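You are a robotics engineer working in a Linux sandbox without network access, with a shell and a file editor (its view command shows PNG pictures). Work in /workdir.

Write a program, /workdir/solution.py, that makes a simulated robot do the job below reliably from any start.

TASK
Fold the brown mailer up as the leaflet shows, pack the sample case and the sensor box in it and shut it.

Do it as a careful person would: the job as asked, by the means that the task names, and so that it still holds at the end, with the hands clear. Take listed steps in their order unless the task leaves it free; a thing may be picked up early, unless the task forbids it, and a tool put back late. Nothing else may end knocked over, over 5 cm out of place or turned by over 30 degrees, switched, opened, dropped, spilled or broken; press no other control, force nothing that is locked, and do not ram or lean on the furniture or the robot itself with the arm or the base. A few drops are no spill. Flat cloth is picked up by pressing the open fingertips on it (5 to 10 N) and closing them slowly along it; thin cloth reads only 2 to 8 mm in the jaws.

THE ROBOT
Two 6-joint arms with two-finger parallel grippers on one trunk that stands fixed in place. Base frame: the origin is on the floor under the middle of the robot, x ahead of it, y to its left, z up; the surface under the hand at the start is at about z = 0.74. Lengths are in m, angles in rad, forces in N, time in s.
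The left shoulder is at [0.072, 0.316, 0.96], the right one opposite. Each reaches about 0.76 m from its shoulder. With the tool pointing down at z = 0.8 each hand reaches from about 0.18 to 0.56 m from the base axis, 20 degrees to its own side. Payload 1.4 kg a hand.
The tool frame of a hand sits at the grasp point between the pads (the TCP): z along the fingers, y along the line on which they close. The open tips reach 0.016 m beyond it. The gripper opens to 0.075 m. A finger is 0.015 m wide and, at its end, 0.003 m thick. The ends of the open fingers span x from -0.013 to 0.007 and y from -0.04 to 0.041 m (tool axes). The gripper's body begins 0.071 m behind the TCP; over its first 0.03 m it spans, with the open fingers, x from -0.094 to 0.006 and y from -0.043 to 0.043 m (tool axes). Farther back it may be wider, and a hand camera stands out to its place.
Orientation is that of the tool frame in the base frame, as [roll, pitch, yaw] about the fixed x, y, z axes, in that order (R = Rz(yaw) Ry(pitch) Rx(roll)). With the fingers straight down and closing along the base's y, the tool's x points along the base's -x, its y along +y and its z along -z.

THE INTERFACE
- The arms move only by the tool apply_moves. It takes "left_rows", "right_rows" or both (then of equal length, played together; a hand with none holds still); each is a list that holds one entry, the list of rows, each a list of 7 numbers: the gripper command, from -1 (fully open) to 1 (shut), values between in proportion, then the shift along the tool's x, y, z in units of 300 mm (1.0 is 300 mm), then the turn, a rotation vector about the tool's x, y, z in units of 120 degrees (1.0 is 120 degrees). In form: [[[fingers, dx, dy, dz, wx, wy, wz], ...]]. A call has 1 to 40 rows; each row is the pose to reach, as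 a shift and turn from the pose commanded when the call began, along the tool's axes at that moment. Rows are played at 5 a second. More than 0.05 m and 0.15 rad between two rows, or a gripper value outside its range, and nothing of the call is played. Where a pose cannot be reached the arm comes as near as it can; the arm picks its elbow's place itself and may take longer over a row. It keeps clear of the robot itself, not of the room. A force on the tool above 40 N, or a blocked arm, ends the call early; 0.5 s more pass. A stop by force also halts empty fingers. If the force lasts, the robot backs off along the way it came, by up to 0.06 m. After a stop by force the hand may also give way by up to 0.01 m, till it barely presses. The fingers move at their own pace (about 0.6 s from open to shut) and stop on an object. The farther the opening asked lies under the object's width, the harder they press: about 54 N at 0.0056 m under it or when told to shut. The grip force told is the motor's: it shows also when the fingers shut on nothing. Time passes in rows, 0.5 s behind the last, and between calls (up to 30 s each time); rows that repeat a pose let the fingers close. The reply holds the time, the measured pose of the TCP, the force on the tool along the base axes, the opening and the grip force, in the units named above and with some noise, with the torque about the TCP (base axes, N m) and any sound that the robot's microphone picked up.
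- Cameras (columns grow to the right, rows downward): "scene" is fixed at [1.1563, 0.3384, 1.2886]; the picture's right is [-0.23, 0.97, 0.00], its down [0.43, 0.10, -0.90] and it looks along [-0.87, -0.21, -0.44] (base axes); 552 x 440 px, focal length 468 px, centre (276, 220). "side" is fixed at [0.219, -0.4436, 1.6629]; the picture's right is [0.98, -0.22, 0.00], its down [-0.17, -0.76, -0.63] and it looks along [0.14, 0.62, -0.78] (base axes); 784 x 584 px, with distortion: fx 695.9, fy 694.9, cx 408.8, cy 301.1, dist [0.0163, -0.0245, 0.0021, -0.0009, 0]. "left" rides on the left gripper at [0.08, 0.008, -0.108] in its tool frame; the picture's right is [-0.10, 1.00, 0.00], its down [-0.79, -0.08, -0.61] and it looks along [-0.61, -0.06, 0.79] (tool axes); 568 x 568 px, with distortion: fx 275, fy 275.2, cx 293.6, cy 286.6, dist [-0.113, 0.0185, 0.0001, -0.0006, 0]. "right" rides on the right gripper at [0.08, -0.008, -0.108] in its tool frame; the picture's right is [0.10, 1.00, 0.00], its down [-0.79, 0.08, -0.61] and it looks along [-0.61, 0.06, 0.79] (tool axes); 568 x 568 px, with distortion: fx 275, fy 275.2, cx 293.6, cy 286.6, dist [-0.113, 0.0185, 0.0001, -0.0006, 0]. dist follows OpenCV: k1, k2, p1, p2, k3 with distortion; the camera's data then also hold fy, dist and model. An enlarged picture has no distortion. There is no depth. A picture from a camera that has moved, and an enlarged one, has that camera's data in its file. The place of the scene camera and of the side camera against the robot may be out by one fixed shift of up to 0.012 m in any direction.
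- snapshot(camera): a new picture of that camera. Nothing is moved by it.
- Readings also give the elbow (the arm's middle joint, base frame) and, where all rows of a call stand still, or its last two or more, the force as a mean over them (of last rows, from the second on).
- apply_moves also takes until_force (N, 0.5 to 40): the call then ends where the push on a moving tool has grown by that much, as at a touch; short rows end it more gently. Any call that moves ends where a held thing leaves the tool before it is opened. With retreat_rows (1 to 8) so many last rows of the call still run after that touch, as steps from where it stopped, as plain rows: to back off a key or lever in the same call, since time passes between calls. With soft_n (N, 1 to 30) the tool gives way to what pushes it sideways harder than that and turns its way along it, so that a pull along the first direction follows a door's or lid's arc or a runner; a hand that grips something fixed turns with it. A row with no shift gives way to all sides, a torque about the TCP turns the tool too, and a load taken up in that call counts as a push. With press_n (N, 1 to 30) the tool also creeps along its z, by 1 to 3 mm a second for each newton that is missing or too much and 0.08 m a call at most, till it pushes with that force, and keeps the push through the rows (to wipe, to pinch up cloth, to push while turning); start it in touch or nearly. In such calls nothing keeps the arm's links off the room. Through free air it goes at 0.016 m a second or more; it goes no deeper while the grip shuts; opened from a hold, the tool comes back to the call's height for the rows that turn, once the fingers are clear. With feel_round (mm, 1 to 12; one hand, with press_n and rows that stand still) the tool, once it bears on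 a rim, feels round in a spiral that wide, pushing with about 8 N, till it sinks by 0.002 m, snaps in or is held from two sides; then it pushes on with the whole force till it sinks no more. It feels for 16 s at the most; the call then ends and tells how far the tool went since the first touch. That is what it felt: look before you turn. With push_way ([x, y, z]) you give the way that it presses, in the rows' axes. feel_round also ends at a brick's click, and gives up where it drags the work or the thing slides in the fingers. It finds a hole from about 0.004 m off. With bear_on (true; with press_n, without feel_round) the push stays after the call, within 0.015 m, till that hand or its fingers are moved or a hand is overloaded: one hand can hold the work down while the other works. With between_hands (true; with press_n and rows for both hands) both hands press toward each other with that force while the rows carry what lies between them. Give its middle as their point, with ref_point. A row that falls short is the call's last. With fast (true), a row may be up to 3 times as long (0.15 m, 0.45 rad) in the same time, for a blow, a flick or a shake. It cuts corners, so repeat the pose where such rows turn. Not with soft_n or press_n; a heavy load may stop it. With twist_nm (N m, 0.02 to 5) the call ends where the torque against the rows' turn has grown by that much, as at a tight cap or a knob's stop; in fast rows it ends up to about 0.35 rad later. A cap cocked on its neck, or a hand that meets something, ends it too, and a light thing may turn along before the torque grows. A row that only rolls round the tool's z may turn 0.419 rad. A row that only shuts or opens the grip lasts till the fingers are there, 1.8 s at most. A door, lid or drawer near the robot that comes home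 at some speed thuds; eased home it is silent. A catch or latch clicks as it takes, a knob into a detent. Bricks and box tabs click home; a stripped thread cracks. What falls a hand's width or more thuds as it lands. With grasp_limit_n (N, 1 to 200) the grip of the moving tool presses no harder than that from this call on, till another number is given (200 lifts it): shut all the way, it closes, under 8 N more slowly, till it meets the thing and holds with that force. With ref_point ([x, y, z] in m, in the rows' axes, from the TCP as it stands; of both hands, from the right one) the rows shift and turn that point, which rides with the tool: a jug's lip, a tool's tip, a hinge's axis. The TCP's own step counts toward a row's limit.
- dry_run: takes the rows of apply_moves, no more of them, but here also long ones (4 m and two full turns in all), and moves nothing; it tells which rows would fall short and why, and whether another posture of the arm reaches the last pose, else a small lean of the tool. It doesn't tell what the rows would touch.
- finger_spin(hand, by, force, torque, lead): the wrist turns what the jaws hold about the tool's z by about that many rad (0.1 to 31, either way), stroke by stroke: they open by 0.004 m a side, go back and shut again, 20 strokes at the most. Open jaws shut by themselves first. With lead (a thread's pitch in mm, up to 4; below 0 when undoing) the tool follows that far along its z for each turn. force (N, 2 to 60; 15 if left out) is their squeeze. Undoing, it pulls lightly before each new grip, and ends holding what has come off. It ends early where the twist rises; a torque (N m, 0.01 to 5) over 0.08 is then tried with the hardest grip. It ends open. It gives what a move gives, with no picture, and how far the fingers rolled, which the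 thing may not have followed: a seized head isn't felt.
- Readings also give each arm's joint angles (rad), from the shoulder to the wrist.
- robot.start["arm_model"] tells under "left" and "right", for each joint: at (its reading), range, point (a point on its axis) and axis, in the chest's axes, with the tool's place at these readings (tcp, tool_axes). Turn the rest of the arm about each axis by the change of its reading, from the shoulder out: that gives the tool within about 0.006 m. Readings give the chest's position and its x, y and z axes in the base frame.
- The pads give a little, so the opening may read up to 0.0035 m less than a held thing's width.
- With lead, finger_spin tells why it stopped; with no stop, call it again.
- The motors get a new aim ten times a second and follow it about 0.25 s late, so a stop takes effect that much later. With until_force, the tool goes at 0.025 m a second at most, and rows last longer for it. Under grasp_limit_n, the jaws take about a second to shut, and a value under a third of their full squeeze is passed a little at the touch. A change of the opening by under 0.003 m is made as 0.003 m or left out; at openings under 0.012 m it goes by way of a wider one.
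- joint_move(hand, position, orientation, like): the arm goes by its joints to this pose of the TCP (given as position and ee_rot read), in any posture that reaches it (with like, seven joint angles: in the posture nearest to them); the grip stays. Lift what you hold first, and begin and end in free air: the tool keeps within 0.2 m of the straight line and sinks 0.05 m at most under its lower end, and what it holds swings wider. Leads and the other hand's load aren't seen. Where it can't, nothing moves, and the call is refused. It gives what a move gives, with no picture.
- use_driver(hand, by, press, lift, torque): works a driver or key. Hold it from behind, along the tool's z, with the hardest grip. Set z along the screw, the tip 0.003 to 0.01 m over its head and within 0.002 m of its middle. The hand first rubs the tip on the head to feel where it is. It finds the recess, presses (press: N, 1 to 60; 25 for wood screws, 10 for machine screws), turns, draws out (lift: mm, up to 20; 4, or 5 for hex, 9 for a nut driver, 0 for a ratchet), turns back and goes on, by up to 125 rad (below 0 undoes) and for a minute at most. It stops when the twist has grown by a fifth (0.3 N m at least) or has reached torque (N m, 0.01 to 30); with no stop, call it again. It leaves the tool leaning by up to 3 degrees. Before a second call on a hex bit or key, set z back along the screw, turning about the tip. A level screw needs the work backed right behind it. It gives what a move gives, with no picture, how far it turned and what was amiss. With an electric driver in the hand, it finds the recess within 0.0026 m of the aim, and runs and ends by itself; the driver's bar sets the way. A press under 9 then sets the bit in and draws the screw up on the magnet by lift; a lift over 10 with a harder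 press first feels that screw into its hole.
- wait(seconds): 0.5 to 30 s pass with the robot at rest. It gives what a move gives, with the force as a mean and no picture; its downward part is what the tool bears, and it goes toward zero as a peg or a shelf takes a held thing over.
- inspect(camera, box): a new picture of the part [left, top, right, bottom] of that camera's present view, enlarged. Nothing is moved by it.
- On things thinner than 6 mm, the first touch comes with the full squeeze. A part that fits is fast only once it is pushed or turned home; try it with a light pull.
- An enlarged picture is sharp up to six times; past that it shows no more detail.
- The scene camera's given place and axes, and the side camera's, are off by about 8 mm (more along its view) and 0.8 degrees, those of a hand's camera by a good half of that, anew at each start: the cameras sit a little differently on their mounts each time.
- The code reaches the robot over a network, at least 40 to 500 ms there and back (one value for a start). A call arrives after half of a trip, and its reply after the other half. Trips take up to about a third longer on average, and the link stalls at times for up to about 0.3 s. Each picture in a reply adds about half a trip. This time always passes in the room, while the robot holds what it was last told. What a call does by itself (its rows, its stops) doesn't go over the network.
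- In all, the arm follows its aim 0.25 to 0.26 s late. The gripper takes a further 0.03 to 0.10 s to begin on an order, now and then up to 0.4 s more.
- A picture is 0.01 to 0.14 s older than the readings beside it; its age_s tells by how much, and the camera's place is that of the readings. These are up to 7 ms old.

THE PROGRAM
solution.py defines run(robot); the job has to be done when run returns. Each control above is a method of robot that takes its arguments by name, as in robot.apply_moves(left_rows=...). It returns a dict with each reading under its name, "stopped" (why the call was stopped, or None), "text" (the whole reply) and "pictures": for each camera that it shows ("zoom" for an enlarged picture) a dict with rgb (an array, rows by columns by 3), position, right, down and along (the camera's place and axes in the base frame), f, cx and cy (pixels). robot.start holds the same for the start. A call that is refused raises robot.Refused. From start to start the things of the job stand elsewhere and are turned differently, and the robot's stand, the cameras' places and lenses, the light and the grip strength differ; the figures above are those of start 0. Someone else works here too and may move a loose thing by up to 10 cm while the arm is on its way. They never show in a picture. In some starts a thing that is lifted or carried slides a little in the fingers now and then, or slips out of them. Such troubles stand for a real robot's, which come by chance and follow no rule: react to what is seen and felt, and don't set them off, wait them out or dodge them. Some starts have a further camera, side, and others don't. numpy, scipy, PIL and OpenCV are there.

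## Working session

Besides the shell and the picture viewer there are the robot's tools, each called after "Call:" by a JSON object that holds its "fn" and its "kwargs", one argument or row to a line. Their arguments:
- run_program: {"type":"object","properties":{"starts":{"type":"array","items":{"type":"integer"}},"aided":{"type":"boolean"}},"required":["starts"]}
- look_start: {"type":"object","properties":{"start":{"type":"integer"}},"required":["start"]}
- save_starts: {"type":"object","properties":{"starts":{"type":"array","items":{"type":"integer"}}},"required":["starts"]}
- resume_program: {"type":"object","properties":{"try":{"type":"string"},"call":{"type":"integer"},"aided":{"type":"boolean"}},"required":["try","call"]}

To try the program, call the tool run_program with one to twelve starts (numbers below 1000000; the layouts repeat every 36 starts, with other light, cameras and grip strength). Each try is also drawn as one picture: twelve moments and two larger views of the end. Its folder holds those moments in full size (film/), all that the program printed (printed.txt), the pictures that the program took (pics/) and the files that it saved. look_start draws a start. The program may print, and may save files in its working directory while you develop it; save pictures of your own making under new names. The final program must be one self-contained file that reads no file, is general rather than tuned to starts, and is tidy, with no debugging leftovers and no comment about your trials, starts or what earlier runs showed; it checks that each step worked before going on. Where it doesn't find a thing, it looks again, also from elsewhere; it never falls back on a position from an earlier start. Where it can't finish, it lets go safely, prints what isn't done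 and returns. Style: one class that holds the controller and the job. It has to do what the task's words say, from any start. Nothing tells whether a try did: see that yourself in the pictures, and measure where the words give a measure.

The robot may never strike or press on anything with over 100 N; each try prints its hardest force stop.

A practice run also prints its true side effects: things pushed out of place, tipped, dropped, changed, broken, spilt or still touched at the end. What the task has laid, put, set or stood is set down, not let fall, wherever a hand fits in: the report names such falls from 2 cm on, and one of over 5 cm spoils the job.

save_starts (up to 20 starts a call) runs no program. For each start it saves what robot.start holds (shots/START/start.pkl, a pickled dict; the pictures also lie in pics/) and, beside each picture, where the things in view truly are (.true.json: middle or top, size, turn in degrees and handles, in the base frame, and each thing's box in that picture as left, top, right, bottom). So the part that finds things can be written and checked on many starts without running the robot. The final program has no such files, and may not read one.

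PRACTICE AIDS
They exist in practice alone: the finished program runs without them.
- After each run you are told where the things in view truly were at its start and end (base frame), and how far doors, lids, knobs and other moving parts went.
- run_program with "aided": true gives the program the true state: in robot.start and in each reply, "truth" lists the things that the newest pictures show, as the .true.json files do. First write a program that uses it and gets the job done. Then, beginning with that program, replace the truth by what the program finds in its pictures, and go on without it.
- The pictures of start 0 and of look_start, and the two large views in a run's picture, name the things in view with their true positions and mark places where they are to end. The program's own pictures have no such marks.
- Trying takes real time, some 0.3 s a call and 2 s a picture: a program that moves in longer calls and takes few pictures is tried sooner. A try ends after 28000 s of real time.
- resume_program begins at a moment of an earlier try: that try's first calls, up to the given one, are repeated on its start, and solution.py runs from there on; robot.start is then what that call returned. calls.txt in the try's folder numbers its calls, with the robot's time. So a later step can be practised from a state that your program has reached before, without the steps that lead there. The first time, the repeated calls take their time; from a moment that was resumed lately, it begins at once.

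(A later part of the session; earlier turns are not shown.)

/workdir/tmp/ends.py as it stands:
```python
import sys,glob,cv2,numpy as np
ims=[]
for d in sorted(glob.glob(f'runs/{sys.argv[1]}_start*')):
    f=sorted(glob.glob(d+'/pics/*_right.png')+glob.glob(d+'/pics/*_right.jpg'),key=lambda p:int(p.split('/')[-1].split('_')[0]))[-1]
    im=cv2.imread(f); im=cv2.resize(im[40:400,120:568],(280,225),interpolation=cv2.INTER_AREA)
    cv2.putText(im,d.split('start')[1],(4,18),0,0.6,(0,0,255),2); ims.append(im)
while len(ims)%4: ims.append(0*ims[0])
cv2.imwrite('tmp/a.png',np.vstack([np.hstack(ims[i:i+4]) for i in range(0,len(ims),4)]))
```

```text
truly, at the end (base frame, m): brown mailer middle [0.366, -0.009, 0.741], turned -91.0 degrees; sample case middle [0.24, 0.481, 0.749], turned 180.0 degrees; brown mailer inside top [0.37, -0.009, 0.743], turned -91.0 degrees; sensor box middle [0.464, -0.365, 0.75], turned -180.0 degrees; brown mailer right lid wing middle [0.432, -0.131, 0.873], turned to 0.0 degrees (shut 90.0, open 0.0); brown mailer left lid wing middle [0.436, 0.112, 0.873], turned to -0.4 degrees (shut 90.0, open 0.0); brown mailer right wall top middle [0.365, -0.114, 0.806], turned to 93.3 degrees (shut 90.0, open 0.0); brown mailer left wall top middle [0.367, 0.096, 0.806], turned to 93.1 degrees (shut 90.0, open 0.0); brown mailer right outer wall middle [0.364, -0.117, 0.774], turned to 89.6 degrees (shut 90.0, open 0.0); brown mailer right back ear middle [0.402, -0.114, 0.773], turned to 89.6 degrees (shut 90.0, open 0.0); brown mailer right inner wall middle [0.365, -0.11, 0.774], turned to 86.1 degrees (shut 90.0, open 0.0); brown mailer right front ear middle [0.328, -0.114, 0.773], turned to 89.6 degrees (shut 90.0, open 0.0); brown mailer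 left outer wall middle [0.367, 0.1, 0.774], turned to 89.6 degrees (shut 90.0, open 0.0); brown mailer left back ear middle [0.404, 0.096, 0.773], turned to 89.6 degrees (shut 90.0, open 0.0); brown mailer left inner wall middle [0.367, 0.092, 0.774], turned to 86.3 degrees (shut 90.0, open 0.0); brown mailer left front ear middle [0.33, 0.097, 0.773], turned to 89.6 degrees (shut 90.0, open 0.0)
truly, parts that move: brown mailer left wall top turns from 90 (shut) to 0 (open) degrees: 0 at the start, 0 to 99.5 on the way, 93.1 at the end; brown mailer left inner wall turns from 90 (shut) to 0 (open) degrees: 0 at the start, 0 to 107.4 on the way, 86.3 at the end; brown mailer left back ear turns from 90 (shut) to 0 (open) degrees: 0 at the start, 0 to 129.3 on the way, 89.6 at the end; brown mailer left outer wall turns from 90 (shut) to 0 (open) degrees: 0 at the start, 0 to 110.3 on the way, 89.6 at the end; brown mailer left lid wing turns from 90 (shut) to 0 (open) degrees: 0 at the start, -0.4 to 0 on the way, -0.4 at the end; brown mailer left front ear turns from 90 (shut) to 0 (open) degrees: -0 at the start, -0 to 132.6 on the way, 89.6 at the end; brown mailer right inner wall turns from 90 (shut) to 0 (open) degrees: 0 at the start, 0 to 106.5 on the way, 86.1 at the end; brown mailer back wall turns from 90 (shut) to 0 (open) degrees: -0 at the start, -0 to 92 on the way, 89.1 at the end
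Trying again to pack the things: the sample case does not come to lie in its place.
Trying again to pack the things: the sample case does not come to lie in its place.
Trying again to pack the things: the sample case does not come to lie in its place.
Trying again to pack the things: the sample case does not come to lie in its place.
Stopped: the sample case does not come to lie in its place. Still to do: pack the things, shut the lid.

start 281: the program ran to its end; ended at 987 s after 411 calls; force stops 0; side effects: none; picture: runs/175_start281/film.png
truly, at the start (base frame, m): brown mailer middle [0.347, 0.041, 0.741], turned -101.0 degrees; sample case middle [0.436, 0.375, 0.749], turned -109.0 degrees; brown mailer inside top [0.351, 0.041, 0.743], turned -101.0 degrees; sensor box middle [0.382, -0.423, 0.75], turned -60.0 degrees; brown mailer left front ear middle [0.276, 0.192, 0.741], turned to -0.0 degrees (shut 90.0, open 0.0); brown mailer left outer wall middle [0.373, 0.18, 0.741], turned to 0.0 degrees (shut 90.0, open 0.0); brown mailer front wall middle [0.25, 0.06, 0.741], turned to 0.0 degrees (shut 90.0, open 0.0); brown mailer left wall top middle [0.38, 0.215, 0.741], turned to 0.0 degrees (shut 90.0, open 0.0); brown mailer left inner wall middle [0.387, 0.25, 0.741], turned to 0.0 degrees (shut 90.0, open 0.0); brown mailer left back ear middle [0.468, 0.156, 0.741], turned to 0.0 degrees (shut 90.0, open 0.0); brown mailer back wall middle [0.445, 0.023, 0.741], turned to -0.0 degrees (shut 90.0, open 0.0); brown mailer right front ear middle [0.226, -0.073, 0.741], turned to -0.0 degrees (shut 90.0, open 0.0); brown mailer right outer wall middle [0.321, -0.097, 0.741], turned to 0.0 degrees (shut 90.0, open 0.0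); brown mailer left lid wing middle [0.564, 0.124, 0.741], turned to 0.0 degrees (shut 90.0, open 0.0); brown mailer right wall top middle [0.315, -0.132, 0.741], turned to 0.0 degrees (shut 90.0, open 0.0); brown mailer right back ear middle [0.418, -0.109, 0.741], turned to 0.0 degrees (shut 90.0, open 0.0)
truly, at the end (base frame, m): brown mailer middle [0.397, 0.0, 0.741], turned -87.0 degrees; sample case middle [0.382, -0.004, 0.752], turned 95.0 degrees; brown mailer inside top [0.401, 0.0, 0.743], turned -87.0 degrees; sensor box middle [0.436, -0.004, 0.753], turned 94.0 degrees; brown mailer right wall top middle [0.403, -0.105, 0.806], turned to 93.1 degrees (shut 90.0, open 0.0); brown mailer left wall top middle [0.392, 0.105, 0.806], turned to 93.0 degrees (shut 90.0, open 0.0); brown mailer right outer wall middle [0.403, -0.109, 0.774], turned to 89.6 degrees (shut 90.0, open 0.0); brown mailer right front ear middle [0.366, -0.107, 0.773], turned to 89.6 degrees (shut 90.0, open 0.0); brown mailer left outer wall middle [0.392, 0.108, 0.774], turned to 89.6 degrees (shut 90.0, open 0.0); brown mailer right lid wing middle [0.402, -0.098, 0.78], turned to 89.1 degrees (shut 90.0, open 0.0); brown mailer right inner wall middle [0.403, -0.101, 0.774], turned to 86.3 degrees (shut 90.0, open 0.0); brown mailer left lid wing middle [0.392, 0.097, 0.78], turned to 89.1 degrees (shut 90.0, open 0.0); brown mailer left front ear middle [0.355, 0.103, 0.773], turned to 89.6 degrees (shut 90.0, open 0.0); brown mailer left inner wall middle [0.392, 0.101, 0.774], turned to 86.4 degrees (shut 90.0, open 0.0); brown mailer left back ear middle [0.428, 0.107, 0.772], turned to 89.6 degrees (shut 90.0, open 0.0); brown mailer right back ear middle [0.439, -0.103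, 0.772], turned to 89.6 degrees (shut 90.0, open 0.0)
truly, parts that move: brown mailer left front ear turns from 90 (shut) to 0 (open) degrees: -0 at the start, -0 to 131.8 on the way, 89.6 at the end; brown mailer left outer wall turns from 90 (shut) to 0 (open) degrees: 0 at the start, 0 to 110.7 on the way, 89.6 at the end; brown mailer front wall turns from 90 (shut) to 0 (open) degrees: 0 at the start, -0.1 to 92 on the way, 89.2 at the end; brown mailer left wall top turns from 90 (shut) to 0 (open) degrees: 0 at the start, 0 to 99.1 on the way, 93 at the end; brown mailer left inner wall turns from 90 (shut) to 0 (open) degrees: 0 at the start, 0 to 107.7 on the way, 86.4 at the end; brown mailer left back ear turns from 90 (shut) to 0 (open) degrees: 0 at the start, 0 to 130.7 on the way, 89.6 at the end; brown mailer back wall turns from 90 (shut) to 0 (open) degrees: -0 at the start, -0 to 91.2 on the way, 91.2 at the end; brown mailer right front ear turns from 90 (shut) to 0 (open) degrees: -0 at the start, -0 to 131.8 on the way, 89.6 at the end
Trying again to shut the lid: the lid is not shut.
The mailer is folded, packed and shut.

start 282: the program ran to its end; ended at 915 s after 400 calls; force stops 0; side effects: none; picture: runs/175_start282/film.png
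truly, at the start (base frame, m): brown mailer middle [0.4, 0.117, 0.741], turned -84.0 degrees; sample case middle [0.614, 0.409, 0.749], turned 15.0 degrees; brown mailer inside top [0.404, 0.117, 0.743], turned -84.0 degrees; sensor box middle [0.606, -0.156, 0.75], turned -111.0 degrees; brown mailer left inner wall middle [0.377, 0.328, 0.741], turned to 0.0 degrees (shut 90.0, open 0.0); brown mailer left wall top middle [0.381, 0.293, 0.741], turned to 0.0 degrees (shut 90.0, open 0.0); brown mailer left front ear middle [0.288, 0.24, 0.741], turned to -0.0 degrees (shut 90.0, open 0.0); brown mailer left outer wall middle [0.385, 0.257, 0.741], turned to 0.0 degrees (shut 90.0, open 0.0); brown mailer right inner wall middle [0.423, -0.094, 0.741], turned to 0.0 degrees (shut 90.0, open 0.0); brown mailer left back ear middle [0.483, 0.262, 0.741], turned to 0.0 degrees (shut 90.0, open 0.0); brown mailer right wall top middle [0.419, -0.059, 0.741], turned to 0.0 degrees (shut 90.0, open 0.0)
truly, at the end (base frame, m): brown mailer middle [0.401, -0.007, 0.741], turned -87.0 degrees; sample case middle [0.387, -0.011, 0.752], turned -87.0 degrees; sensor box middle [0.441, -0.015, 0.753], turned -87.0 degrees; brown mailer right wall top middle [0.406, -0.112, 0.806], turned to 93.3 degrees (shut 90.0, open 0.0); brown mailer left wall top middle [0.396, 0.098, 0.806], turned to 93.0 degrees (shut 90.0, open 0.0); brown mailer right outer wall middle [0.406, -0.115, 0.774], turned to 89.6 degrees (shut 90.0, open 0.0); brown mailer right front ear middle [0.369, -0.113, 0.773], turned to 89.6 degrees (shut 90.0, open 0.0); brown mailer right lid wing middle [0.406, -0.104, 0.78], turned to 89.1 degrees (shut 90.0, open 0.0); brown mailer right inner wall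 middle [0.406, -0.108, 0.774], turned to 86.1 degrees (shut 90.0, open 0.0); brown mailer left outer wall middle [0.396, 0.102, 0.774], turned to 89.6 degrees (shut 90.0, open 0.0); brown mailer right back ear middle [0.442, -0.11, 0.772], turned to 89.6 degrees (shut 90.0, open 0.0); brown mailer left lid wing middle [0.397, 0.091, 0.78], turned to 89.1 degrees (shut 90.0, open 0.0); brown mailer left front ear middle [0.36, 0.097, 0.773], turned to 89.6 degrees (shut 90.0, open 0.0); brown mailer left inner wall middle [0.397, 0.095, 0.774], turned to 86.4 degrees (shut 90.0, open 0.0); brown mailer left back ear middle [0.432, 0.1, 0.772], turned to 89.6 degrees (shut 90.0, open 0.0); brown mailer lid middle [0.402, -0.007, 0.804], turned to 90.9 degrees (shut 90.0, open 0.0)
truly, parts that move: brown mailer left inner wall turns from 90 (shut) to 0 (open) degrees: 0 at the start, 0 to 110.7 on the way, 86.4 at the end; brown mailer left wall top turns from 90 (shut) to 0 (open) degrees: 0 at the start, 0 to 99.9 on the way, 93 at the end; brown mailer left front ear turns from 90 (shut) to 0 (open) degrees: -0 at the start, -0 to 130.1 on the way, 89.6 at the end; brown mailer left outer wall turns from 90 (shut) to 0 (open) degrees: 0 at the start, 0 to 109.3 on the way, 89.6 at the end; brown mailer right inner wall turns from 90 (shut) to 0 (open) degrees: 0 at the start, 0 to 110.1 on the way, 86.1 at the end; brown mailer left back ear turns from 90 (shut) to 0 (open) degrees: 0 at the start, 0 to 126.5 on the way, 89.6 at the end; brown mailer right wall top turns from 90 (shut) to 0 (open) degrees: 0 at the start, 0 to 99.2 on the way, 93.3 at the end; brown mailer right front ear turns from 90 (shut) to 0 (open) degrees: -0 at the start, -0 to 131.2 on the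 way, 89.6 at the end
The mailer is folded, packed and shut.

start 283: the program ran to its end; ended at 841 s after 386 calls; force stops 0; side effects: none; picture: runs/175_start283/film.png
truly, at the start (base frame, m): brown mailer middle [0.38, -0.007, 0.741], turned -78.0 degrees; sample case middle [0.467, 0.326, 0.749], turned 150.0 degrees; brown mailer inside top [0.384, -0.006, 0.743], turned -78.0 degrees; sensor box middle [0.428, -0.388, 0.75], turned 50.0 degrees; brown mailer right front ear middle [0.314, -0.159, 0.741], turned to -0.0 degrees (shut 90.0, open 0.0); brown mailer left outer wall middle [0.35, 0.131, 0.741], turned to 0.0 degrees (shut 90.0, open 0.0); brown mailer left front ear middle [0.256, 0.104, 0.741], turned to -0.0 degrees (shut 90.0, open 0.0); brown mailer left wall top middle [0.343, 0.166, 0.741], turned to 0.0 degrees (shut 90.0, open 0.0); brown mailer right wall top middle [0.418, -0.18, 0.741], turned to 0.0 degrees (shut 90.0, open 0.0); brown mailer right inner wall middle [0.426, -0.214, 0.741], turned to 0.0 degrees (shut 90.0, open 0.0); brown mailer right outer wall middle [0.41, -0.145, 0.741], turned to 0.0 degrees (shut 90.0, open 0.0); brown mailer left inner wall middle [0.335, 0.2, 0.741], turned to 0.0 degrees (shut 90.0, open 0.0); brown mailer front wall middle [0.284, -0.028, 0.741], turned to 0.0 degrees (shut 90.0, open 0.0); brown mailer left back ear middle [0.447, 0.146, 0.741], turned to 0.0 degrees (shut 90.0, open 0.0); brown mailer back wall middle [0.477, 0.014, 0.741], turned to -0.0 degrees (shut 90.0, open 0.0); brown mailer right back ear middle [0.505, -0.118, 0.741], turned to 0.0 degrees (shut 90.0, open 0.0)
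truly, at the end (base frame, m): brown mailer middle [0.4, -0.005, 0.741], turned -87.0 degrees; sample case middle [0.384, -0.013, 0.752], turned 98.0 degrees; brown mailer inside top [0.404, -0.005, 0.743], turned -87.0 degrees; sensor box middle [0.439, -0.015, 0.753], turned -84.0 degrees; brown mailer right wall top middle [0.404, -0.11, 0.806], turned to 93.0 degrees (shut 90.0, open 0.0); brown mailer left wall top middle [0.395, 0.1, 0.806], turned to 92.9 degrees (shut 90.0, open 0.0); brown mailer right outer wall middle [0.405, -0.114, 0.774], turned to 89.6 degrees (shut 90.0, open 0.0); brown mailer right front ear middle [0.368, -0.112, 0.773], turned to 89.6 degrees (shut 90.0, open 0.0); brown mailer right lid wing middle [0.404, -0.103, 0.78], turned to 89.1 degrees (shut 90.0, open 0.0); brown mailer right inner wall middle [0.404, -0.107, 0.774], turned to 86.4 degrees (shut 90.0, open 0.0); brown mailer left outer wall middle [0.394, 0.103, 0.774], turned to 89.6 degrees (shut 90.0, open 0.0); brown mailer left lid wing middle [0.395, 0.092, 0.78], turned to 89.1 degrees (shut 90.0, open 0.0); brown mailer left front ear middle [0.358, 0.098, 0.773], turned to 89.6 degrees (shut 90.0, open 0.0); brown mailer right back ear middle [0.44, -0.109, 0.772], turned to 89.6 degrees (shut 90.0, open 0.0); brown mailer left inner wall middle [0.395, 0.096, 0.774], turned to 86.4 degrees (shut 90.0, open 0.0); brown mailer left back ear middle [0.43, 0.101, 0.772], turned to 89.6 degrees (shut 90.0, open 0.0)
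truly, parts that move: brown mailer right front ear turns from 90 (shut) to 0 (open) degrees: -0 at the start, -0 to 130.4 on the way, 89.6 at the end; brown mailer left outer wall turns from 90 (shut) to 0 (open) degrees: 0 at the start, 0 to 110.2 on the way, 89.6 at the end; brown mailer left front ear turns from 90 (shut) to 0 (open) degrees: -0 at the start, -0 to 131.4 on the way, 89.6 at the end; brown mailer left wall top turns from 90 (shut) to 0 (open) degrees: 0 at the start, 0 to 99.1 on the way, 92.9 at the end; brown mailer right wall top turns from 90 (shut) to 0 (open) degrees: 0 at the start, 0 to 98.9 on the way, 93 at the end; brown mailer right inner wall turns from 90 (shut) to 0 (open) degrees: 0 at the start, 0 to 109.5 on the way, 86.4 at the end; brown mailer right outer wall turns from 90 (shut) to 0 (open) degrees: 0 at the start, 0 to 109.7 on the way, 89.6 at the end; brown mailer left inner wall turns from 90 (shut) to 0 (open) degrees: 0 at the start, 0 to 109.6 on the way, 86.4 at the end
The mailer is folded, packed and shut.

start 284: the program ran to its end; ended at 884 s after 383 calls; force stops 1, the hardest at 40 N; side effects: none; picture: runs/175_start284/film.png
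truly, at the start (base frame, m): brown mailer middle [0.498, -0.007, 0.741], turned 46.0 degrees; sample case middle [0.541, 0.42, 0.749], turned -74.0 degrees; brown mailer inside top [0.495, -0.004, 0.743], turned 46.0 degrees; sensor box middle [0.429, -0.358, 0.75], turned -149.0 degrees; brown mailer left inner wall middle [0.35, -0.16, 0.741], turned to 0.0 degrees (shut 90.0, open 0.0); brown mailer left wall top middle [0.375, -0.134, 0.741], turned to 0.0 degrees (shut 90.0, open 0.0); brown mailer left outer wall middle [0.4, -0.108, 0.741], turned to 0.0 degrees (shut 90.0, open 0.0); brown mailer left front ear middle [0.474, -0.172, 0.741], turned to -0.0 degrees (shut 90.0, open 0.0); brown mailer left back ear middle [0.334, -0.036, 0.741], turned to 0.0 degrees (shut 90.0, open 0.0); brown mailer left lid wing middle [0.271, 0.043, 0.741], turned to 0.0 degrees (shut 90.0, open 0.0); brown mailer front wall middle [0.569, -0.075, 0.741], turned to 0.0 degrees (shut 90.0, open 0.0); brown mailer back wall middle [0.426, 0.062, 0.741], turned to -0.0 degrees (shut 90.0, open 0.0); brown mailer lid middle [0.356, 0.13, 0.741], turned to 0.0 degrees (shut 90.0, open 0.0); brown mailer tuck flap middle [0.289, 0.195, 0.741], turned to -0.0 degrees (shut 90.0, open 0.0); brown mailer right lid wing middle [0.439, 0.218, 0.741], turned to 0.0 degrees (shut 90.0, open 0.0); brown mailer right outer wall middle [0.595, 0.095, 0.741], turned to 0.0 degrees (shut 90.0, open 0.0)
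truly, at the end (base frame, m): brown mailer middle [0.401, -0.002, 0.741], turned -87.0 degrees; sample case middle [0.386, -0.005, 0.752], turned 94.0 degrees; brown mailer inside top [0.405, -0.002, 0.743], turned -87.0 degrees; sensor box middle [0.438, -0.004, 0.753], turned -86.0 degrees; brown mailer left wall top middle [0.396, 0.103, 0.806], turned to 93.0 degrees (shut 90.0, open 0.0); brown mailer right wall top middle [0.406, -0.107, 0.806], turned to 93.0 degrees (shut 90.0, open 0.0); brown mailer left outer wall middle [0.396, 0.107, 0.774], turned to 89.6 degrees (shut 90.0, open 0.0); brown mailer right outer wall middle [0.407, -0.11, 0.774], turned to 89.6 degrees (shut 90.0, open 0.0); brown mailer right front ear middle [0.369, -0.109, 0.773], turned to 89.6 degrees (shut 90.0, open 0.0); brown mailer left lid wing middle [0.396, 0.096, 0.78], turned to 89.1 degrees (shut 90.0, open 0.0); brown mailer left front ear middle [0.359, 0.101, 0.773], turned to 89.6 degrees (shut 90.0, open 0.0); brown mailer right lid wing middle [0.406, -0.099, 0.78], turned to 89.1 degrees (shut 90.0, open 0.0); brown mailer left inner wall middle [0.396, 0.1, 0.774], turned to 86.4 degrees (shut 90.0, open 0.0); brown mailer right inner wall middle [0.406, -0.103, 0.774], turned to 86.4 degrees (shut 90.0, open 0.0); brown mailer left back ear middle [0.432, 0.105, 0.772], turned to 89.6 degrees (shut 90.0, open 0.0); brown mailer right back ear middle [0.442, -0.105, 0.772], turned to 89.6 degrees (shut 90.0, open 0.0)
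truly, parts that move: brown mailer left inner wall turns from 90 (shut) to 0 (open) degrees: 0 at the start, 0 to 110.7 on the way, 86.4 at the end; brown mailer left wall top turns from 90 (shut) to 0 (open) degrees: 0 at the start, 0 to 98.8 on the way, 93 at the end; brown mailer left outer wall turns from 90 (shut) to 0 (open) degrees: 0 at the start, 0 to 108.8 on the way, 89.6 at the end; brown mailer left front ear turns from 90 (shut) to 0 (open) degrees: -0 at the start, -0 to 131.1 on the way, 89.6 at the end; brown mailer left back ear turns from 90 (shut) to 0 (open) degrees: 0 at the start, 0 to 127.1 on the way, 89.6 at the end; brown mailer left lid wing turns from 90 (shut) to 0 (open) degrees: 0 at the start, 0 to 94 on the way, 89.1 at the end; brown mailer front wall turns from 90 (shut) to 0 (open) degrees: 0 at the start, -0.3 to 92 on the way, 89.2 at the end; brown mailer back wall turns from 90 (shut) to 0 (open) degrees: -0 at the start, -0 to 92 on the way, 91.2 at the end
The mailer is folded, packed and shut.

start 285: the program ran to its end; ended at 1027 s after 398 calls; force stops 0; side effects: none; picture: runs/175_start285/film.png
truly, at the start (base frame, m): brown mailer middle [0.356, 0.027, 0.741], turned -83.0 degrees; sample case middle [0.545, 0.278, 0.749], turned 50.0 degrees; brown mailer inside top [0.36, 0.028, 0.743], turned -83.0 degrees; sensor box middle [0.305, -0.309, 0.75], turned -151.0 degrees; brown mailer right front ear middle [0.276, -0.119, 0.741], turned to -0.0 degrees (shut 90.0, open 0.0); brown mailer right outer wall middle [0.374, -0.112, 0.741], turned to 0.0 degrees (shut 90.0, open 0.0); brown mailer right wall top middle [0.379, -0.148, 0.741], turned to 0.0 degrees (shut 90.0,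 open 0.0); brown mailer right inner wall middle [0.383, -0.183, 0.741], turned to 0.0 degrees (shut 90.0, open 0.0); brown mailer front wall middle [0.258, 0.015, 0.741], turned to 0.0 degrees (shut 90.0, open 0.0); brown mailer right back ear middle [0.47, -0.094, 0.741], turned to 0.0 degrees (shut 90.0, open 0.0); brown mailer back wall middle [0.454, 0.04, 0.741], turned to -0.0 degrees (shut 90.0, open 0.0); brown mailer left front ear middle [0.242, 0.149, 0.741], turned to -0.0 degrees (shut 90.0, open 0.0); brown mailer right lid wing middle [0.568, -0.068, 0.741], turned to 0.0 degrees (shut 90.0, open 0.0); brown mailer left outer wall middle [0.338, 0.167, 0.741], turned to 0.0 degrees (shut 90.0, open 0.0); brown mailer lid middle [0.551, 0.053, 0.741], turned to -0.0 degrees (shut 90.0, open 0.0); brown mailer left inner wall middle [0.329, 0.238, 0.741], turned to 0.0 degrees (shut 90.0, open 0.0)
truly, at the end (base frame, m): brown mailer middle [0.402, -0.001, 0.741], turned -87.0 degrees; sample case middle [0.387, 0.003, 0.752], turned -84.0 degrees; brown mailer inside top [0.406, -0.001, 0.743], turned -87.0 degrees; sensor box middle [0.44, 0.005, 0.753], turned -86.0 degrees; brown mailer right wall top middle [0.408, -0.106, 0.806], turned to 93.2 degrees (shut 90.0, open 0.0); brown mailer left wall top middle [0.396, 0.104, 0.806], turned to 93.0 degrees (shut 90.0, open 0.0); brown mailer right front ear middle [0.371, -0.108, 0.773], turned to 89.6 degrees (shut 90.0, open 0.0); brown mailer right outer wall middle [0.408, -0.109, 0.774], turned to 89.6 degrees (shut 90.0, open 0.0); brown mailer left outer wall middle [0.395, 0.107, 0.774], turned to 89.6 degrees (shut 90.0, open 0.0); brown mailer right lid wing middle [0.407, -0.098, 0.78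], turned to 89.1 degrees (shut 90.0, open 0.0); brown mailer right inner wall middle [0.407, -0.102, 0.774], turned to 86.2 degrees (shut 90.0, open 0.0); brown mailer left lid wing middle [0.396, 0.096, 0.78], turned to 89.1 degrees (shut 90.0, open 0.0); brown mailer left front ear middle [0.359, 0.102, 0.773], turned to 89.6 degrees (shut 90.0, open 0.0); brown mailer left inner wall middle [0.396, 0.1, 0.774], turned to 86.4 degrees (shut 90.0, open 0.0); brown mailer left back ear middle [0.431, 0.106, 0.772], turned to 89.6 degrees (shut 90.0, open 0.0); brown mailer right back ear middle [0.444, -0.104, 0.772], turned to 89.6 degrees (shut 90.0, open 0.0)
truly, parts that move: brown mailer right front ear turns from 90 (shut) to 0 (open) degrees: -0 at the start, -0 to 132.5 on the way, 89.6 at the end; brown mailer right outer wall turns from 90 (shut) to 0 (open) degrees: 0 at the start, 0 to 103.7 on the way, 89.6 at the end; brown mailer right wall top turns from 90 (shut) to 0 (open) degrees: 0 at the start, 0 to 98.8 on the way, 93.2 at the end; brown mailer right inner wall turns from 90 (shut) to 0 (open) degrees: 0 at the start, 0 to 109.5 on the way, 86.2 at the end; brown mailer front wall turns from 90 (shut) to 0 (open) degrees: 0 at the start, -0.3 to 92 on the way, 89.2 at the end; brown mailer right back ear turns from 90 (shut) to 0 (open) degrees: 0 at the start, 0 to 126.5 on the way, 89.6 at the end; brown mailer back wall turns from 90 (shut) to 0 (open) degrees: -0 at the start, -0.1 to 92 on the way, 91.1 at the end; brown mailer left front ear turns from 90 (shut) to 0 (open) degrees: -0 at the start, -0 to 131.8 on the way, 89.6 at the end
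The mailer is folded, packed and shut.

start 286: the program ran to its end; ended at 959 s after 402 calls; force stops 0; side effects: none; picture: runs/175_start286/film.png
truly, at the start (base frame, m): brown mailer middle [0.372, 0.141, 0.741], turned -177.0 degrees; sample case middle [0.402, 0.397, 0.749], turned -155.0 degrees; brown mailer inside top [0.372, 0.137, 0.743], turned -177.0 degrees; sensor box middle [0.594, -0.283, 0.75], turned 33.0 degrees; brown mailer tuck flap middle [0.388, -0.149, 0.741], turned to -0.0 degrees (shut 90.0, open 0.0); brown mailer right front ear middle [0.231, 0.231, 0.741], turned to -0.0 degrees (shut 90.0, open 0.0); brown mailer front wall middle [0.366, 0.24, 0.741], turned to 0.0 degrees (shut 90.0, open 0.0); brown mailer right lid wing middle [0.262, -0.063, 0.741], turned to 0.0 degrees (shut 90.0, open 0.0); brown mailer lid middle [0.383, -0.055, 0.741], turned to 0.0 degrees (shut 90.0, open 0.0)
truly, at the end (base frame, m): brown mailer middle [0.401, -0.008, 0.741], turned -88.0 degrees; sample case middle [0.383, -0.01, 0.752], turned 95.0 degrees; brown mailer inside top [0.405, -0.008, 0.743], turned -88.0 degrees; sensor box middle [0.439, -0.011, 0.753], turned 92.0 degrees; brown mailer right wall top middle [0.404, -0.114, 0.806], turned to 93.0 degrees (shut 90.0, open 0.0); brown mailer left wall top middle [0.398, 0.097, 0.806], turned to 92.9 degrees (shut 90.0, open 0.0); brown mailer right outer wall middle [0.404, -0.117, 0.774], turned to 89.6 degrees (shut 90.0, open 0.0); brown mailer right front ear middle [0.367, -0.115, 0.773], turned to 89.6 degrees (shut 90.0, open 0.0); brown mailer right lid wing middle [0.404, -0.106, 0.78], turned to 89.1 degrees (shut 90.0, open 0.0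); brown mailer right inner wall middle [0.404, -0.11, 0.774], turned to 86.3 degrees (shut 90.0, open 0.0); brown mailer right back ear middle [0.44, -0.112, 0.772], turned to 89.6 degrees (shut 90.0, open 0.0); brown mailer left outer wall middle [0.398, 0.1, 0.774], turned to 89.6 degrees (shut 90.0, open 0.0); brown mailer left front ear middle [0.361, 0.096, 0.773], turned to 89.6 degrees (shut 90.0, open 0.0); brown mailer left lid wing middle [0.398, 0.089, 0.78], turned to 89.1 degrees (shut 90.0, open 0.0); brown mailer left inner wall middle [0.398, 0.093, 0.774], turned to 86.5 degrees (shut 90.0, open 0.0); brown mailer left back ear middle [0.434, 0.098, 0.772], turned to 89.6 degrees (shut 90.0, open 0.0)
truly, parts that move: brown mailer tuck flap turns from 90 (shut) to 0 (open) degrees: -0 at the start, -0 to 127.9 on the way, 88.7 at the end; brown mailer right front ear turns from 90 (shut) to 0 (open) degrees: -0 at the start, -0 to 131.7 on the way, 89.6 at the end; brown mailer front wall turns from 90 (shut) to 0 (open) degrees: 0 at the start, 0 to 92 on the way, 89.2 at the end; brown mailer right lid wing turns from 90 (shut) to 0 (open) degrees: 0 at the start, 0 to 93 on the way, 89.1 at the end; brown mailer lid turns from 90 (shut) to 0 (open) degrees: 0 at the start, -0.5 to 90.9 on the way, 90.9 at the end; brown mailer left lid wing turns from 90 (shut) to 0 (open) degrees: 0 at the start, 0 to 94.4 on the way, 89.1 at the end; brown mailer back wall turns from 90 (shut) to 0 (open) degrees: -0 at the start, -0.1 to 92 on the way, 91.2 at the end; brown mailer right back ear turns from 90 (shut) to 0 (open) degrees: 0 at the start, 0 to 131.5 on the way, 89.6 at the end
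The mailer is folded, packed and shut.
```

```bash
cd /workdir && cmp solution.py tmp/cand_175.py && cp solution.py tmp/final_175.py && rm -rf tmp/src_175 && cp -r src tmp/src_175 && python3 tmp/ends.py 175
```

```text
(no output)
```

View /workdir/tmp/a.png

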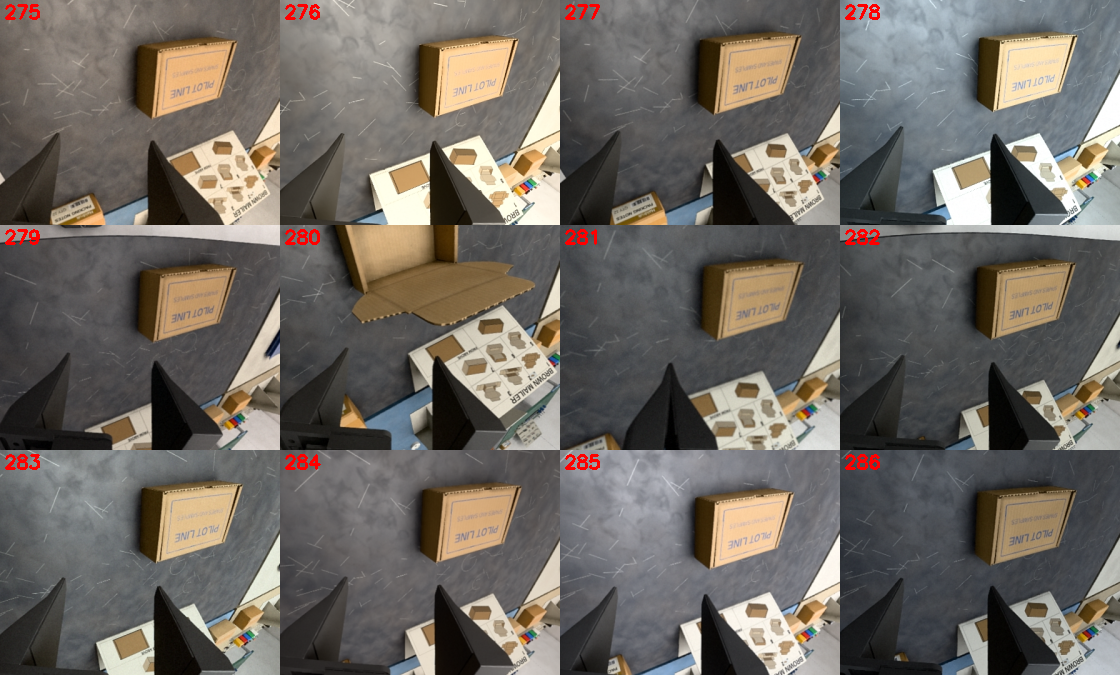

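```bash
cd /workdir && cat src/f_pack.py; sed -n '/def item_pose\|def locate\|def grasp/,/def flat_x/p' src/d_job.py
```

```text
    # ------------------------------------------------------------ packing

    def place_tray(self, x):
        """If the folded mailer has been shifted, take it between the two hands and slide it back."""
        def beside(s, off):
            return self.at((s * (111 + off), -15, 22), lean(camera, s * tilt), 0)

        for _ in range(4):
            if self.lies_at(x, 4):
                return
            poses = self.toward(x, 8)
            for count, tilt, camera in itertools.product((8, 5, 3), (30, 15, 45), (-Y, Y)):
                ways = {s: [beside(s, 35), *self.along([beside(s, 0), beside(s, 35)], 2 * [poses[count - 1]])]
                        for s in SIDES}
                if self.spare(ways) > 12:
                    break
            else:
                raise RuntimeError('the mailer is out of reach')
            self.approach({s: self.shifted(beside(s, 35), 30 * Z) for s in SIDES})
            self.move({s: [beside(s, 30)] for s in SIDES}, hold=0)
            self.move({s: [beside(s, 0)] for s in SIDES}, {s: -4 * s * X for s in SIDES}, step=5, late=True, hold=2)
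            before = self.box
            self.haul({s: [beside(s, 0)] * count for s in SIDES}, poses[:count], step=8)
            self.peek(RIGHT,'slid')
            self.move({s: [beside(s, 35)] for s in SIDES}, dict.fromkeys(SIDES, NO_PUSH))
            self.move({s: [self.by(s, back=50)] for s in SIDES}, hold=0)
            for item in ITEMS:
                T = np.linalg.inv(before) @ planar(*self.value(item))
                if (abs(T[:2, 3]) < (108, 66)).all():
                    self.believe(item, (*flat(self.box @ T), CARD), (5, 5, 4, 0.01))
            for s in SIDES:
                self.retire(s)
                self.sight(s)
        raise RuntimeError('the mailer does not come into place')

    def spans(self, item):
        """The least and the greatest x and y of an item in the mailer's frame."""
        corners = footprint(item, np.linalg.inv(self.box) @ planar(*self.value(item)))
        return corners.min(0), corners.max(0)

    def put(self, item, x, y, spread):
        """Take an item to lie square on the mailer's floor, its middle at x, y."""
        self.believe(item, (*flat(self.box @ planar(x, y, 0)), CARD), (*spread, 0.01))

    def inside(self, item):
        low, high = self.spans(item)
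        return (low > (-103, -68)).all() and (high < (103, 68)).all()

    def check_tray(self, s):
        """Look into the mailer from above, and find again any item that should be there and isn't seen."""
        items = [item for item in ITEMS if self.inside(item)]
        self.travel(s, self.at((25 * s, -35, 105), lean(s * X, 5 * s, -18), OPEN))
        self.doubt('mailer', NUDGED / 2)
        for item in items:
            self.doubt(item, (3, 3, 3, 0))
        seen = self.sight(s)
        for item in items:
            if (seen[item] or 0) < 0.5:
                self.find_item(item)

    def lay(self, item, front, tilt, middle):
        """Lay an item in the mailer with its front edge first, the hand leaning clear of the lid."""
        self.pick(item, upright=True)
        self.lift(30)
        s, _, hold = self.load
        if hold[2, 2] > -0.999:
            return self.park()
        turned = planar(0, ITEMS[item][1] / 2, 0 if s * hold[0, 0] > 0 else 180) @ hold
        x = np.clip(middle + (item == 'sensor box') * 6 * s - turned[0, 3], -14, 14)

        def tilted(z, ahead=0, aside=0):
            return self.box @ pose(about(X, tilt), (x + aside * s, front - ahead, CARD + z)) @ turned

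        self.carry(*self.swing(s, self.aim(s), tilted(30, front + 45, 250)))
        self.carry(tilted(88, front + 45, 225), tilted(88, front + 30), tilted(60, 6), tilted(24))
        self.settle(s, (1, 1, 0))
        self.carry(tilted(1), step=4, push=-Z)
        self.rep(s,'down')
        self.unload(ITEMS[item][1] + 6)
        self.put(item, x, front + ITEMS[item][1] / 2, (4, 4, 3))
        self.go(s, self.by(s, (0, -8, 46)), self.by(s, (0, -25, 100)), step=10, hold=0)
        self.check_tray(s)

    def nudge(self, s, item, back):
        """Push an item in the mailer toward the front wall, till its far edge is at y = back."""
        (left, _), (right, now) = self.spans(item)

        def behind(y, z):
            return self.at((np.clip((left + right) / 2, -25, 25), y, z), lean(s * X, 8 * s, -18), 0)

        self.go(s, behind(now - 10, 90), behind(now + 5, 50), behind(now + 13, 25), step=15)
        self.settle(s, (1, 1, 0))
        self.go(s, behind(now + 13, 11), behind(back + 7, 11), step=4, hold=2)
        self.settle(s, (0, 1, 0))
        self.rep(s,'nudged')
        self.put(item, (left + right) / 2, back - ITEMS[item][1] / 2, (3, 5, 4))
        self.go(s, behind(back + 12, 40), behind(back - 10, 100), hold=0)
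        self.check_tray(s)

    def draw_back(self, item):
        """Drag an item in the mailer away from the front wall, with the shut fingertips pressed on its top."""
        (left, front), (right, back) = self.spans(item)

        def above(y, z):
            return self.at(((left + right) / 2, (front + back) / 2 + y, CARD + ITEMS[item][2] + z), lean(-X, 0, -12), 0)

        self.retire(RIGHT)
        self.travel(LEFT, above(-20, 90))
        self.go(LEFT, above(0, 40), above(5, 14), step=15)
        self.settle(LEFT, (1, 1, 0))
        self.go(LEFT, above(5, 4), step=4, push=-3 * Z, hold=2)
        self.go(LEFT, above(20, 4), step=3, push=(0, 1.5, -3), hold=2)
        self.rep(LEFT,'drawn')
        self.put(item, (left + right) / 2, (front + back) / 2 + 10, (3, 7, 4))
        self.go(LEFT, above(15, 40), above(-10, 90), push=NO_PUSH, hold=0)
        self.doubt('mailer', NUDGED)
        self.check_tray(LEFT)

    def stow(self, item, front, tilt, middle=0, back=68):
        for _ in range(6):
            if not self.inside(item):
                self.lay(item, front, tilt, middle)
            elif self.spans(item)[1][1] > back + 6:
                self.nudge(LEFT, item, back)
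            else:
                self.note(item,*self.spans(item))
                return
        raise RuntimeError(f'the {item} does not come to lie in its place')

    def pack(self):
        """The sample case goes in front and the sensor box behind it, both clear of where the flaps will go."""
        self.place_tray(self.tray_x + 5)
        if not self.inside('sensor box') or not self.inside('sample case'):
            self.retire(RIGHT)
            self.stow('sample case', -25, 10, back=3)
            self.retire(LEFT)
            self.stow('sensor box', 15.5, 20, np.mean(self.spans('sample case'), 0)[0])
        for _ in range(3):
            self.note('case',*self.spans('sample case'))
            if self.spans('sample case')[0][1] < -53:
                self.draw_back('sample case')
        if not all(map(self.inside, ITEMS)):
            raise RuntimeError('the things are not both in the mailer')
    def grasps(self, item):
        """Ways to take an item across its width, as hand and tool pose in the item's frame, the upright first."""
        ways = grid(SIDES, SIDES, (0, 12, -12, 24, -24, 36, -36), (0, 6, -6), (0, 15, -15, 30, -30))
        for s, flip, along, across, offset in sorted(ways, key=lambda w: abs(w[2:]) @ (1, 3, 0.7)):
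            R = lean(flip * X, along, across)
            low = (ITEMS[item][1] / 2 + 10) * abs(R[2, 1]) + 6 * abs(R[2, 0])
            yield int(s), pose(R, np.array([offset, 0, max(5, 2 + low)]) - R @ TIP)

    def grasp(self, item, upright=False):
        """The best grasp within reach for an item where it lies, or None."""
        place = planar(*self.value(item))
        for s, hold in self.grasps(item):
            if upright and hold[2, 2] > -0.999:
                return None
            if all(self.reachable(s, pose(p=z * Z) @ place @ hold, OPEN, 18) for z in (0, 45)):
                return s, hold
        return None

    def still_there(self, s, item):
        """Look at an item from close by; if it has been moved, find it again."""
        before = self.value(item)
        self.doubt(item, (5, 5, 4, 0))
        if (self.look(s)[item] or 0) > 0.6:
            return np.linalg.norm(self.value(item) - before) < 12
        place, score = self.search(item, [self.shoot(s)], before[:3], (130, 130, 180))
        self.note(item,'near',place,score)
        self.believe(item, (*place, 0), (6, 6, 6, 0.01)) if score > 0.55 else self.find_item(item)
        return False

    def rake(self, item):
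        """Draw an item that lies too far off nearer, with the shut fingertips pressed on its top."""
        def room(pull):
            corners = footprint(item, pose(p=pull) @ planar(*place))
            return min(20, from_things(np.c_[corners, np.zeros((6, 2))], placed(self.scene))[:len(PANELS)].min())

        def raking(tilt, roll):
            R = lean(about(Z, roll) @ home, *tilt * home[:2])
            return [(pose(R, top + shift - R @ TIP), 0) for shift in (40 * Z, 0, pull)]

        place = self.value(item)
        top = np.r_[place[:2], ITEMS[item][2] + 4]
        s = min(SIDES, key=lambda t: np.linalg.norm(SHOULDER[t] - top))
        home = unit((SHOULDER[s] - top) * (1, 1, 0))
        pull = max((100 * about(Z, turn) @ home for turn in (0, 20, -20, 40, -40)), key=room)
        ways = itertools.starmap(raking, itertools.product((25, 35, 45, 55, 65), (90, -90)))
        way = self.choose(ways, lambda way: {s: way})
        if way is None:
            raise RuntimeError(f'the {item} is out of reach')
        self.travel(s, way[0])
        if self.still_there(s, item):
            shift = pose(p=(self.value(item) - place)[:3] * (1, 1, 0))
            self.bear_down(s, (shift @ way[1][0], 0), 4)
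            self.go(s, (shift @ way[2][0], 0), step=7)
            self.rep(s,'raked')
            self.ease_off(s)
            self.believe(item, self.value(item) + np.r_[pull, 0], (10, 10, 10, 0.01))
            self.still_there(s, item)

    def pick(self, item, upright=False):
        """Grasp an item; the load is then the hand, the item and the tool's pose in the item's frame."""
        for _ in range(6):
            way = self.grasp(item, upright) or self.grasp(item)
            if way is None:
                self.rake(item)
                continue
            s, hold = way
            if self.headroom(-s, *self.by(-s)) < 60:
                self.retire(-s)
            self.travel(s, (pose(p=45 * Z) @ planar(*self.value(item)) @ hold, OPEN))
            if self.still_there(s, item) and self.reachable(s, planar(*self.value(item)) @ hold, OPEN, 9):
                T = planar(*self.value(item)) @ hold
                self.go(s, (pose(p=28 * Z) @ T, OPEN), (T, OPEN), step=7, hold=2)
                self.grip(s, 0, hold=6, grasp_limit_n=12)
                self.rep(s,'grasp')
                if self.holds(s, item):
                    self.load = s, item, hold
                    return self.forget(item)
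                self.grip(s, OPEN, grasp_limit_n=200)
                self.go(s, self.by(s, (0, 0, 45)))
        raise RuntimeError('cannot grasp the ' + item)

    def holds(self, s, item):
        return abs(self.read_gap(s) - ITEMS[item][1]) < 6

    def carry(self, *way, **options):
        s, item, _ = self.load
        self.go(s, *[(T, 0) for T in way], **options)
        if not self.holds(s, item):
            self.unload(OPEN)
            self.go(s, self.by(s, (0, 0, 60)))
            self.retire(s)
            self.find_item(item)
            raise RuntimeError(f'the {item} slipped out')

    def lift(self, height):
        """Bring the load straight up or down to a height above the table."""
        s, _, hold = self.load
        self.carry(pose(p=(height - (self.aim(s) @ np.linalg.inv(hold))[2, 3]) * Z) @ self.aim(s), step=10)

    def unload(self, gap):
        self.grip(self.load[0], gap, hold=4, push=NO_PUSH, grasp_limit_n=200)
        self.load = None

    def slide_plan(self, goal):
        """Poses of the blank on its way to a goal; a long turn is made where the table has most room."""
        now = self.value('mailer')
        turn = wrapped(goal[2] - now[2])
        start, end = (carried(planar(*place), PIVOT)[:2] for place in (now, goal))
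        stops = [np.r_[start, now[2]], np.r_[end, now[2] + turn]]
        if abs(turn) > 35:
            middle = min(end[0], self.depth - 295), end[1]
            first = min(np.linalg.norm(middle - start) / 5, abs(turn) - 30) * np.sign(turn)
            stops[1:1] = np.r_[middle, now[2] + first], np.r_[middle, now[2] + turn - 25 * np.sign(turn)]
        path = [stops[0], *[p for a, b in zip(stops[:-1], stops[1:])
                            for p in np.linspace(a, b, int(abs((b - a) / (25, 25, 7)).max()) + 2)[1:]]]
        return [planar(*place) @ pose(p=-PIVOT) for place in path]

    def spare_place(self, item):
        """A function that tells how far a place for an item is from the mailer's way and from the table's edge."""
        outline = np.vstack([OUTLINE, grid((-200, 200), (-95, 95), [0])])
        swept = np.vstack([carried(T, outline)[:, :2] for T in self.slide_plan((self.flat_x, 0, -90))]
                          + [grid(range(260, 500, 20), (-265, 265))])

        def spare(place):
            corners = footprint(item, planar(*place))
            return np.linalg.norm(swept[:, None] - corners, axis=2).min(), sample(self.table, table_cell(corners)).min()

        return spare

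    def swing(self, s, start, end):
        """Tool poses from one to another, turning the way that the wrist allows, without a dip."""
        way = [forward(s, q)[0] for q in np.linspace(inverse(s, start), inverse(s, end), 7)]
        return [pose(T[:3, :3], p) for T, p in zip(way, np.linspace(start[:3, 3], end[:3, 3], 7))]

    def park(self):
        """Set the lifted load down out of the mailer's way, where it can be taken with an upright hand."""
        s, item, hold = self.load
        here = self.aim(s)
        up = pose(p=(here @ np.linalg.inv(hold))[2, 3] * Z)
        places = grid(range(240, 600, 20), -s * np.arange(240, 560, 15), range(0, 360, 30))
        room = np.array([*map(self.spare_place(item), places)])
        far = np.linalg.norm(places[:, :2] - SHOULDER[s][:2], axis=1)
        merit = np.minimum(np.minimum(room[:, 0], 3 * room[:, 1] - 30), 65) - np.maximum(far - 420, 0) / 2
        turned = abs(wrapped(places[:, 2] - flat(here @ np.linalg.inv(hold))[2]))
        merit -= np.linalg.norm(places[:, :2] - here[:2, 3], axis=1) / 40 + turned / 30
        for place in places[np.argsort(-merit)]:
            T = planar(*place) @ hold
            if self.reachable(s, T, 50) and all(self.reachable(s, P, 50) for P in self.swing(s, here, up @ T)[2::2]):
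                break
        self.note('park',place)
        self.carry(*self.swing(s, here, up @ T))
        self.carry(pose(p=-Z) @ T, step=5)
        self.unload(OPEN)
        self.believe(item, (*place, 0), (6, 6, 6, 0.01))
        self.go(s, self.by(s, (0, 0, 60)))
        if (self.look(s)[item] or 0) < 0.5:
            self.find_item(item)
        self.retire(s)

    def clear_away(self):
        for least, item in itertools.product((35, 15), ITEMS):
            if self.spare_place(item)(self.value(item))[0] < least or not self.grasp(item, upright=True):
                self.pick(item)
                self.lift(30)
                self.park()

    @property
    def flat_x(self):
```

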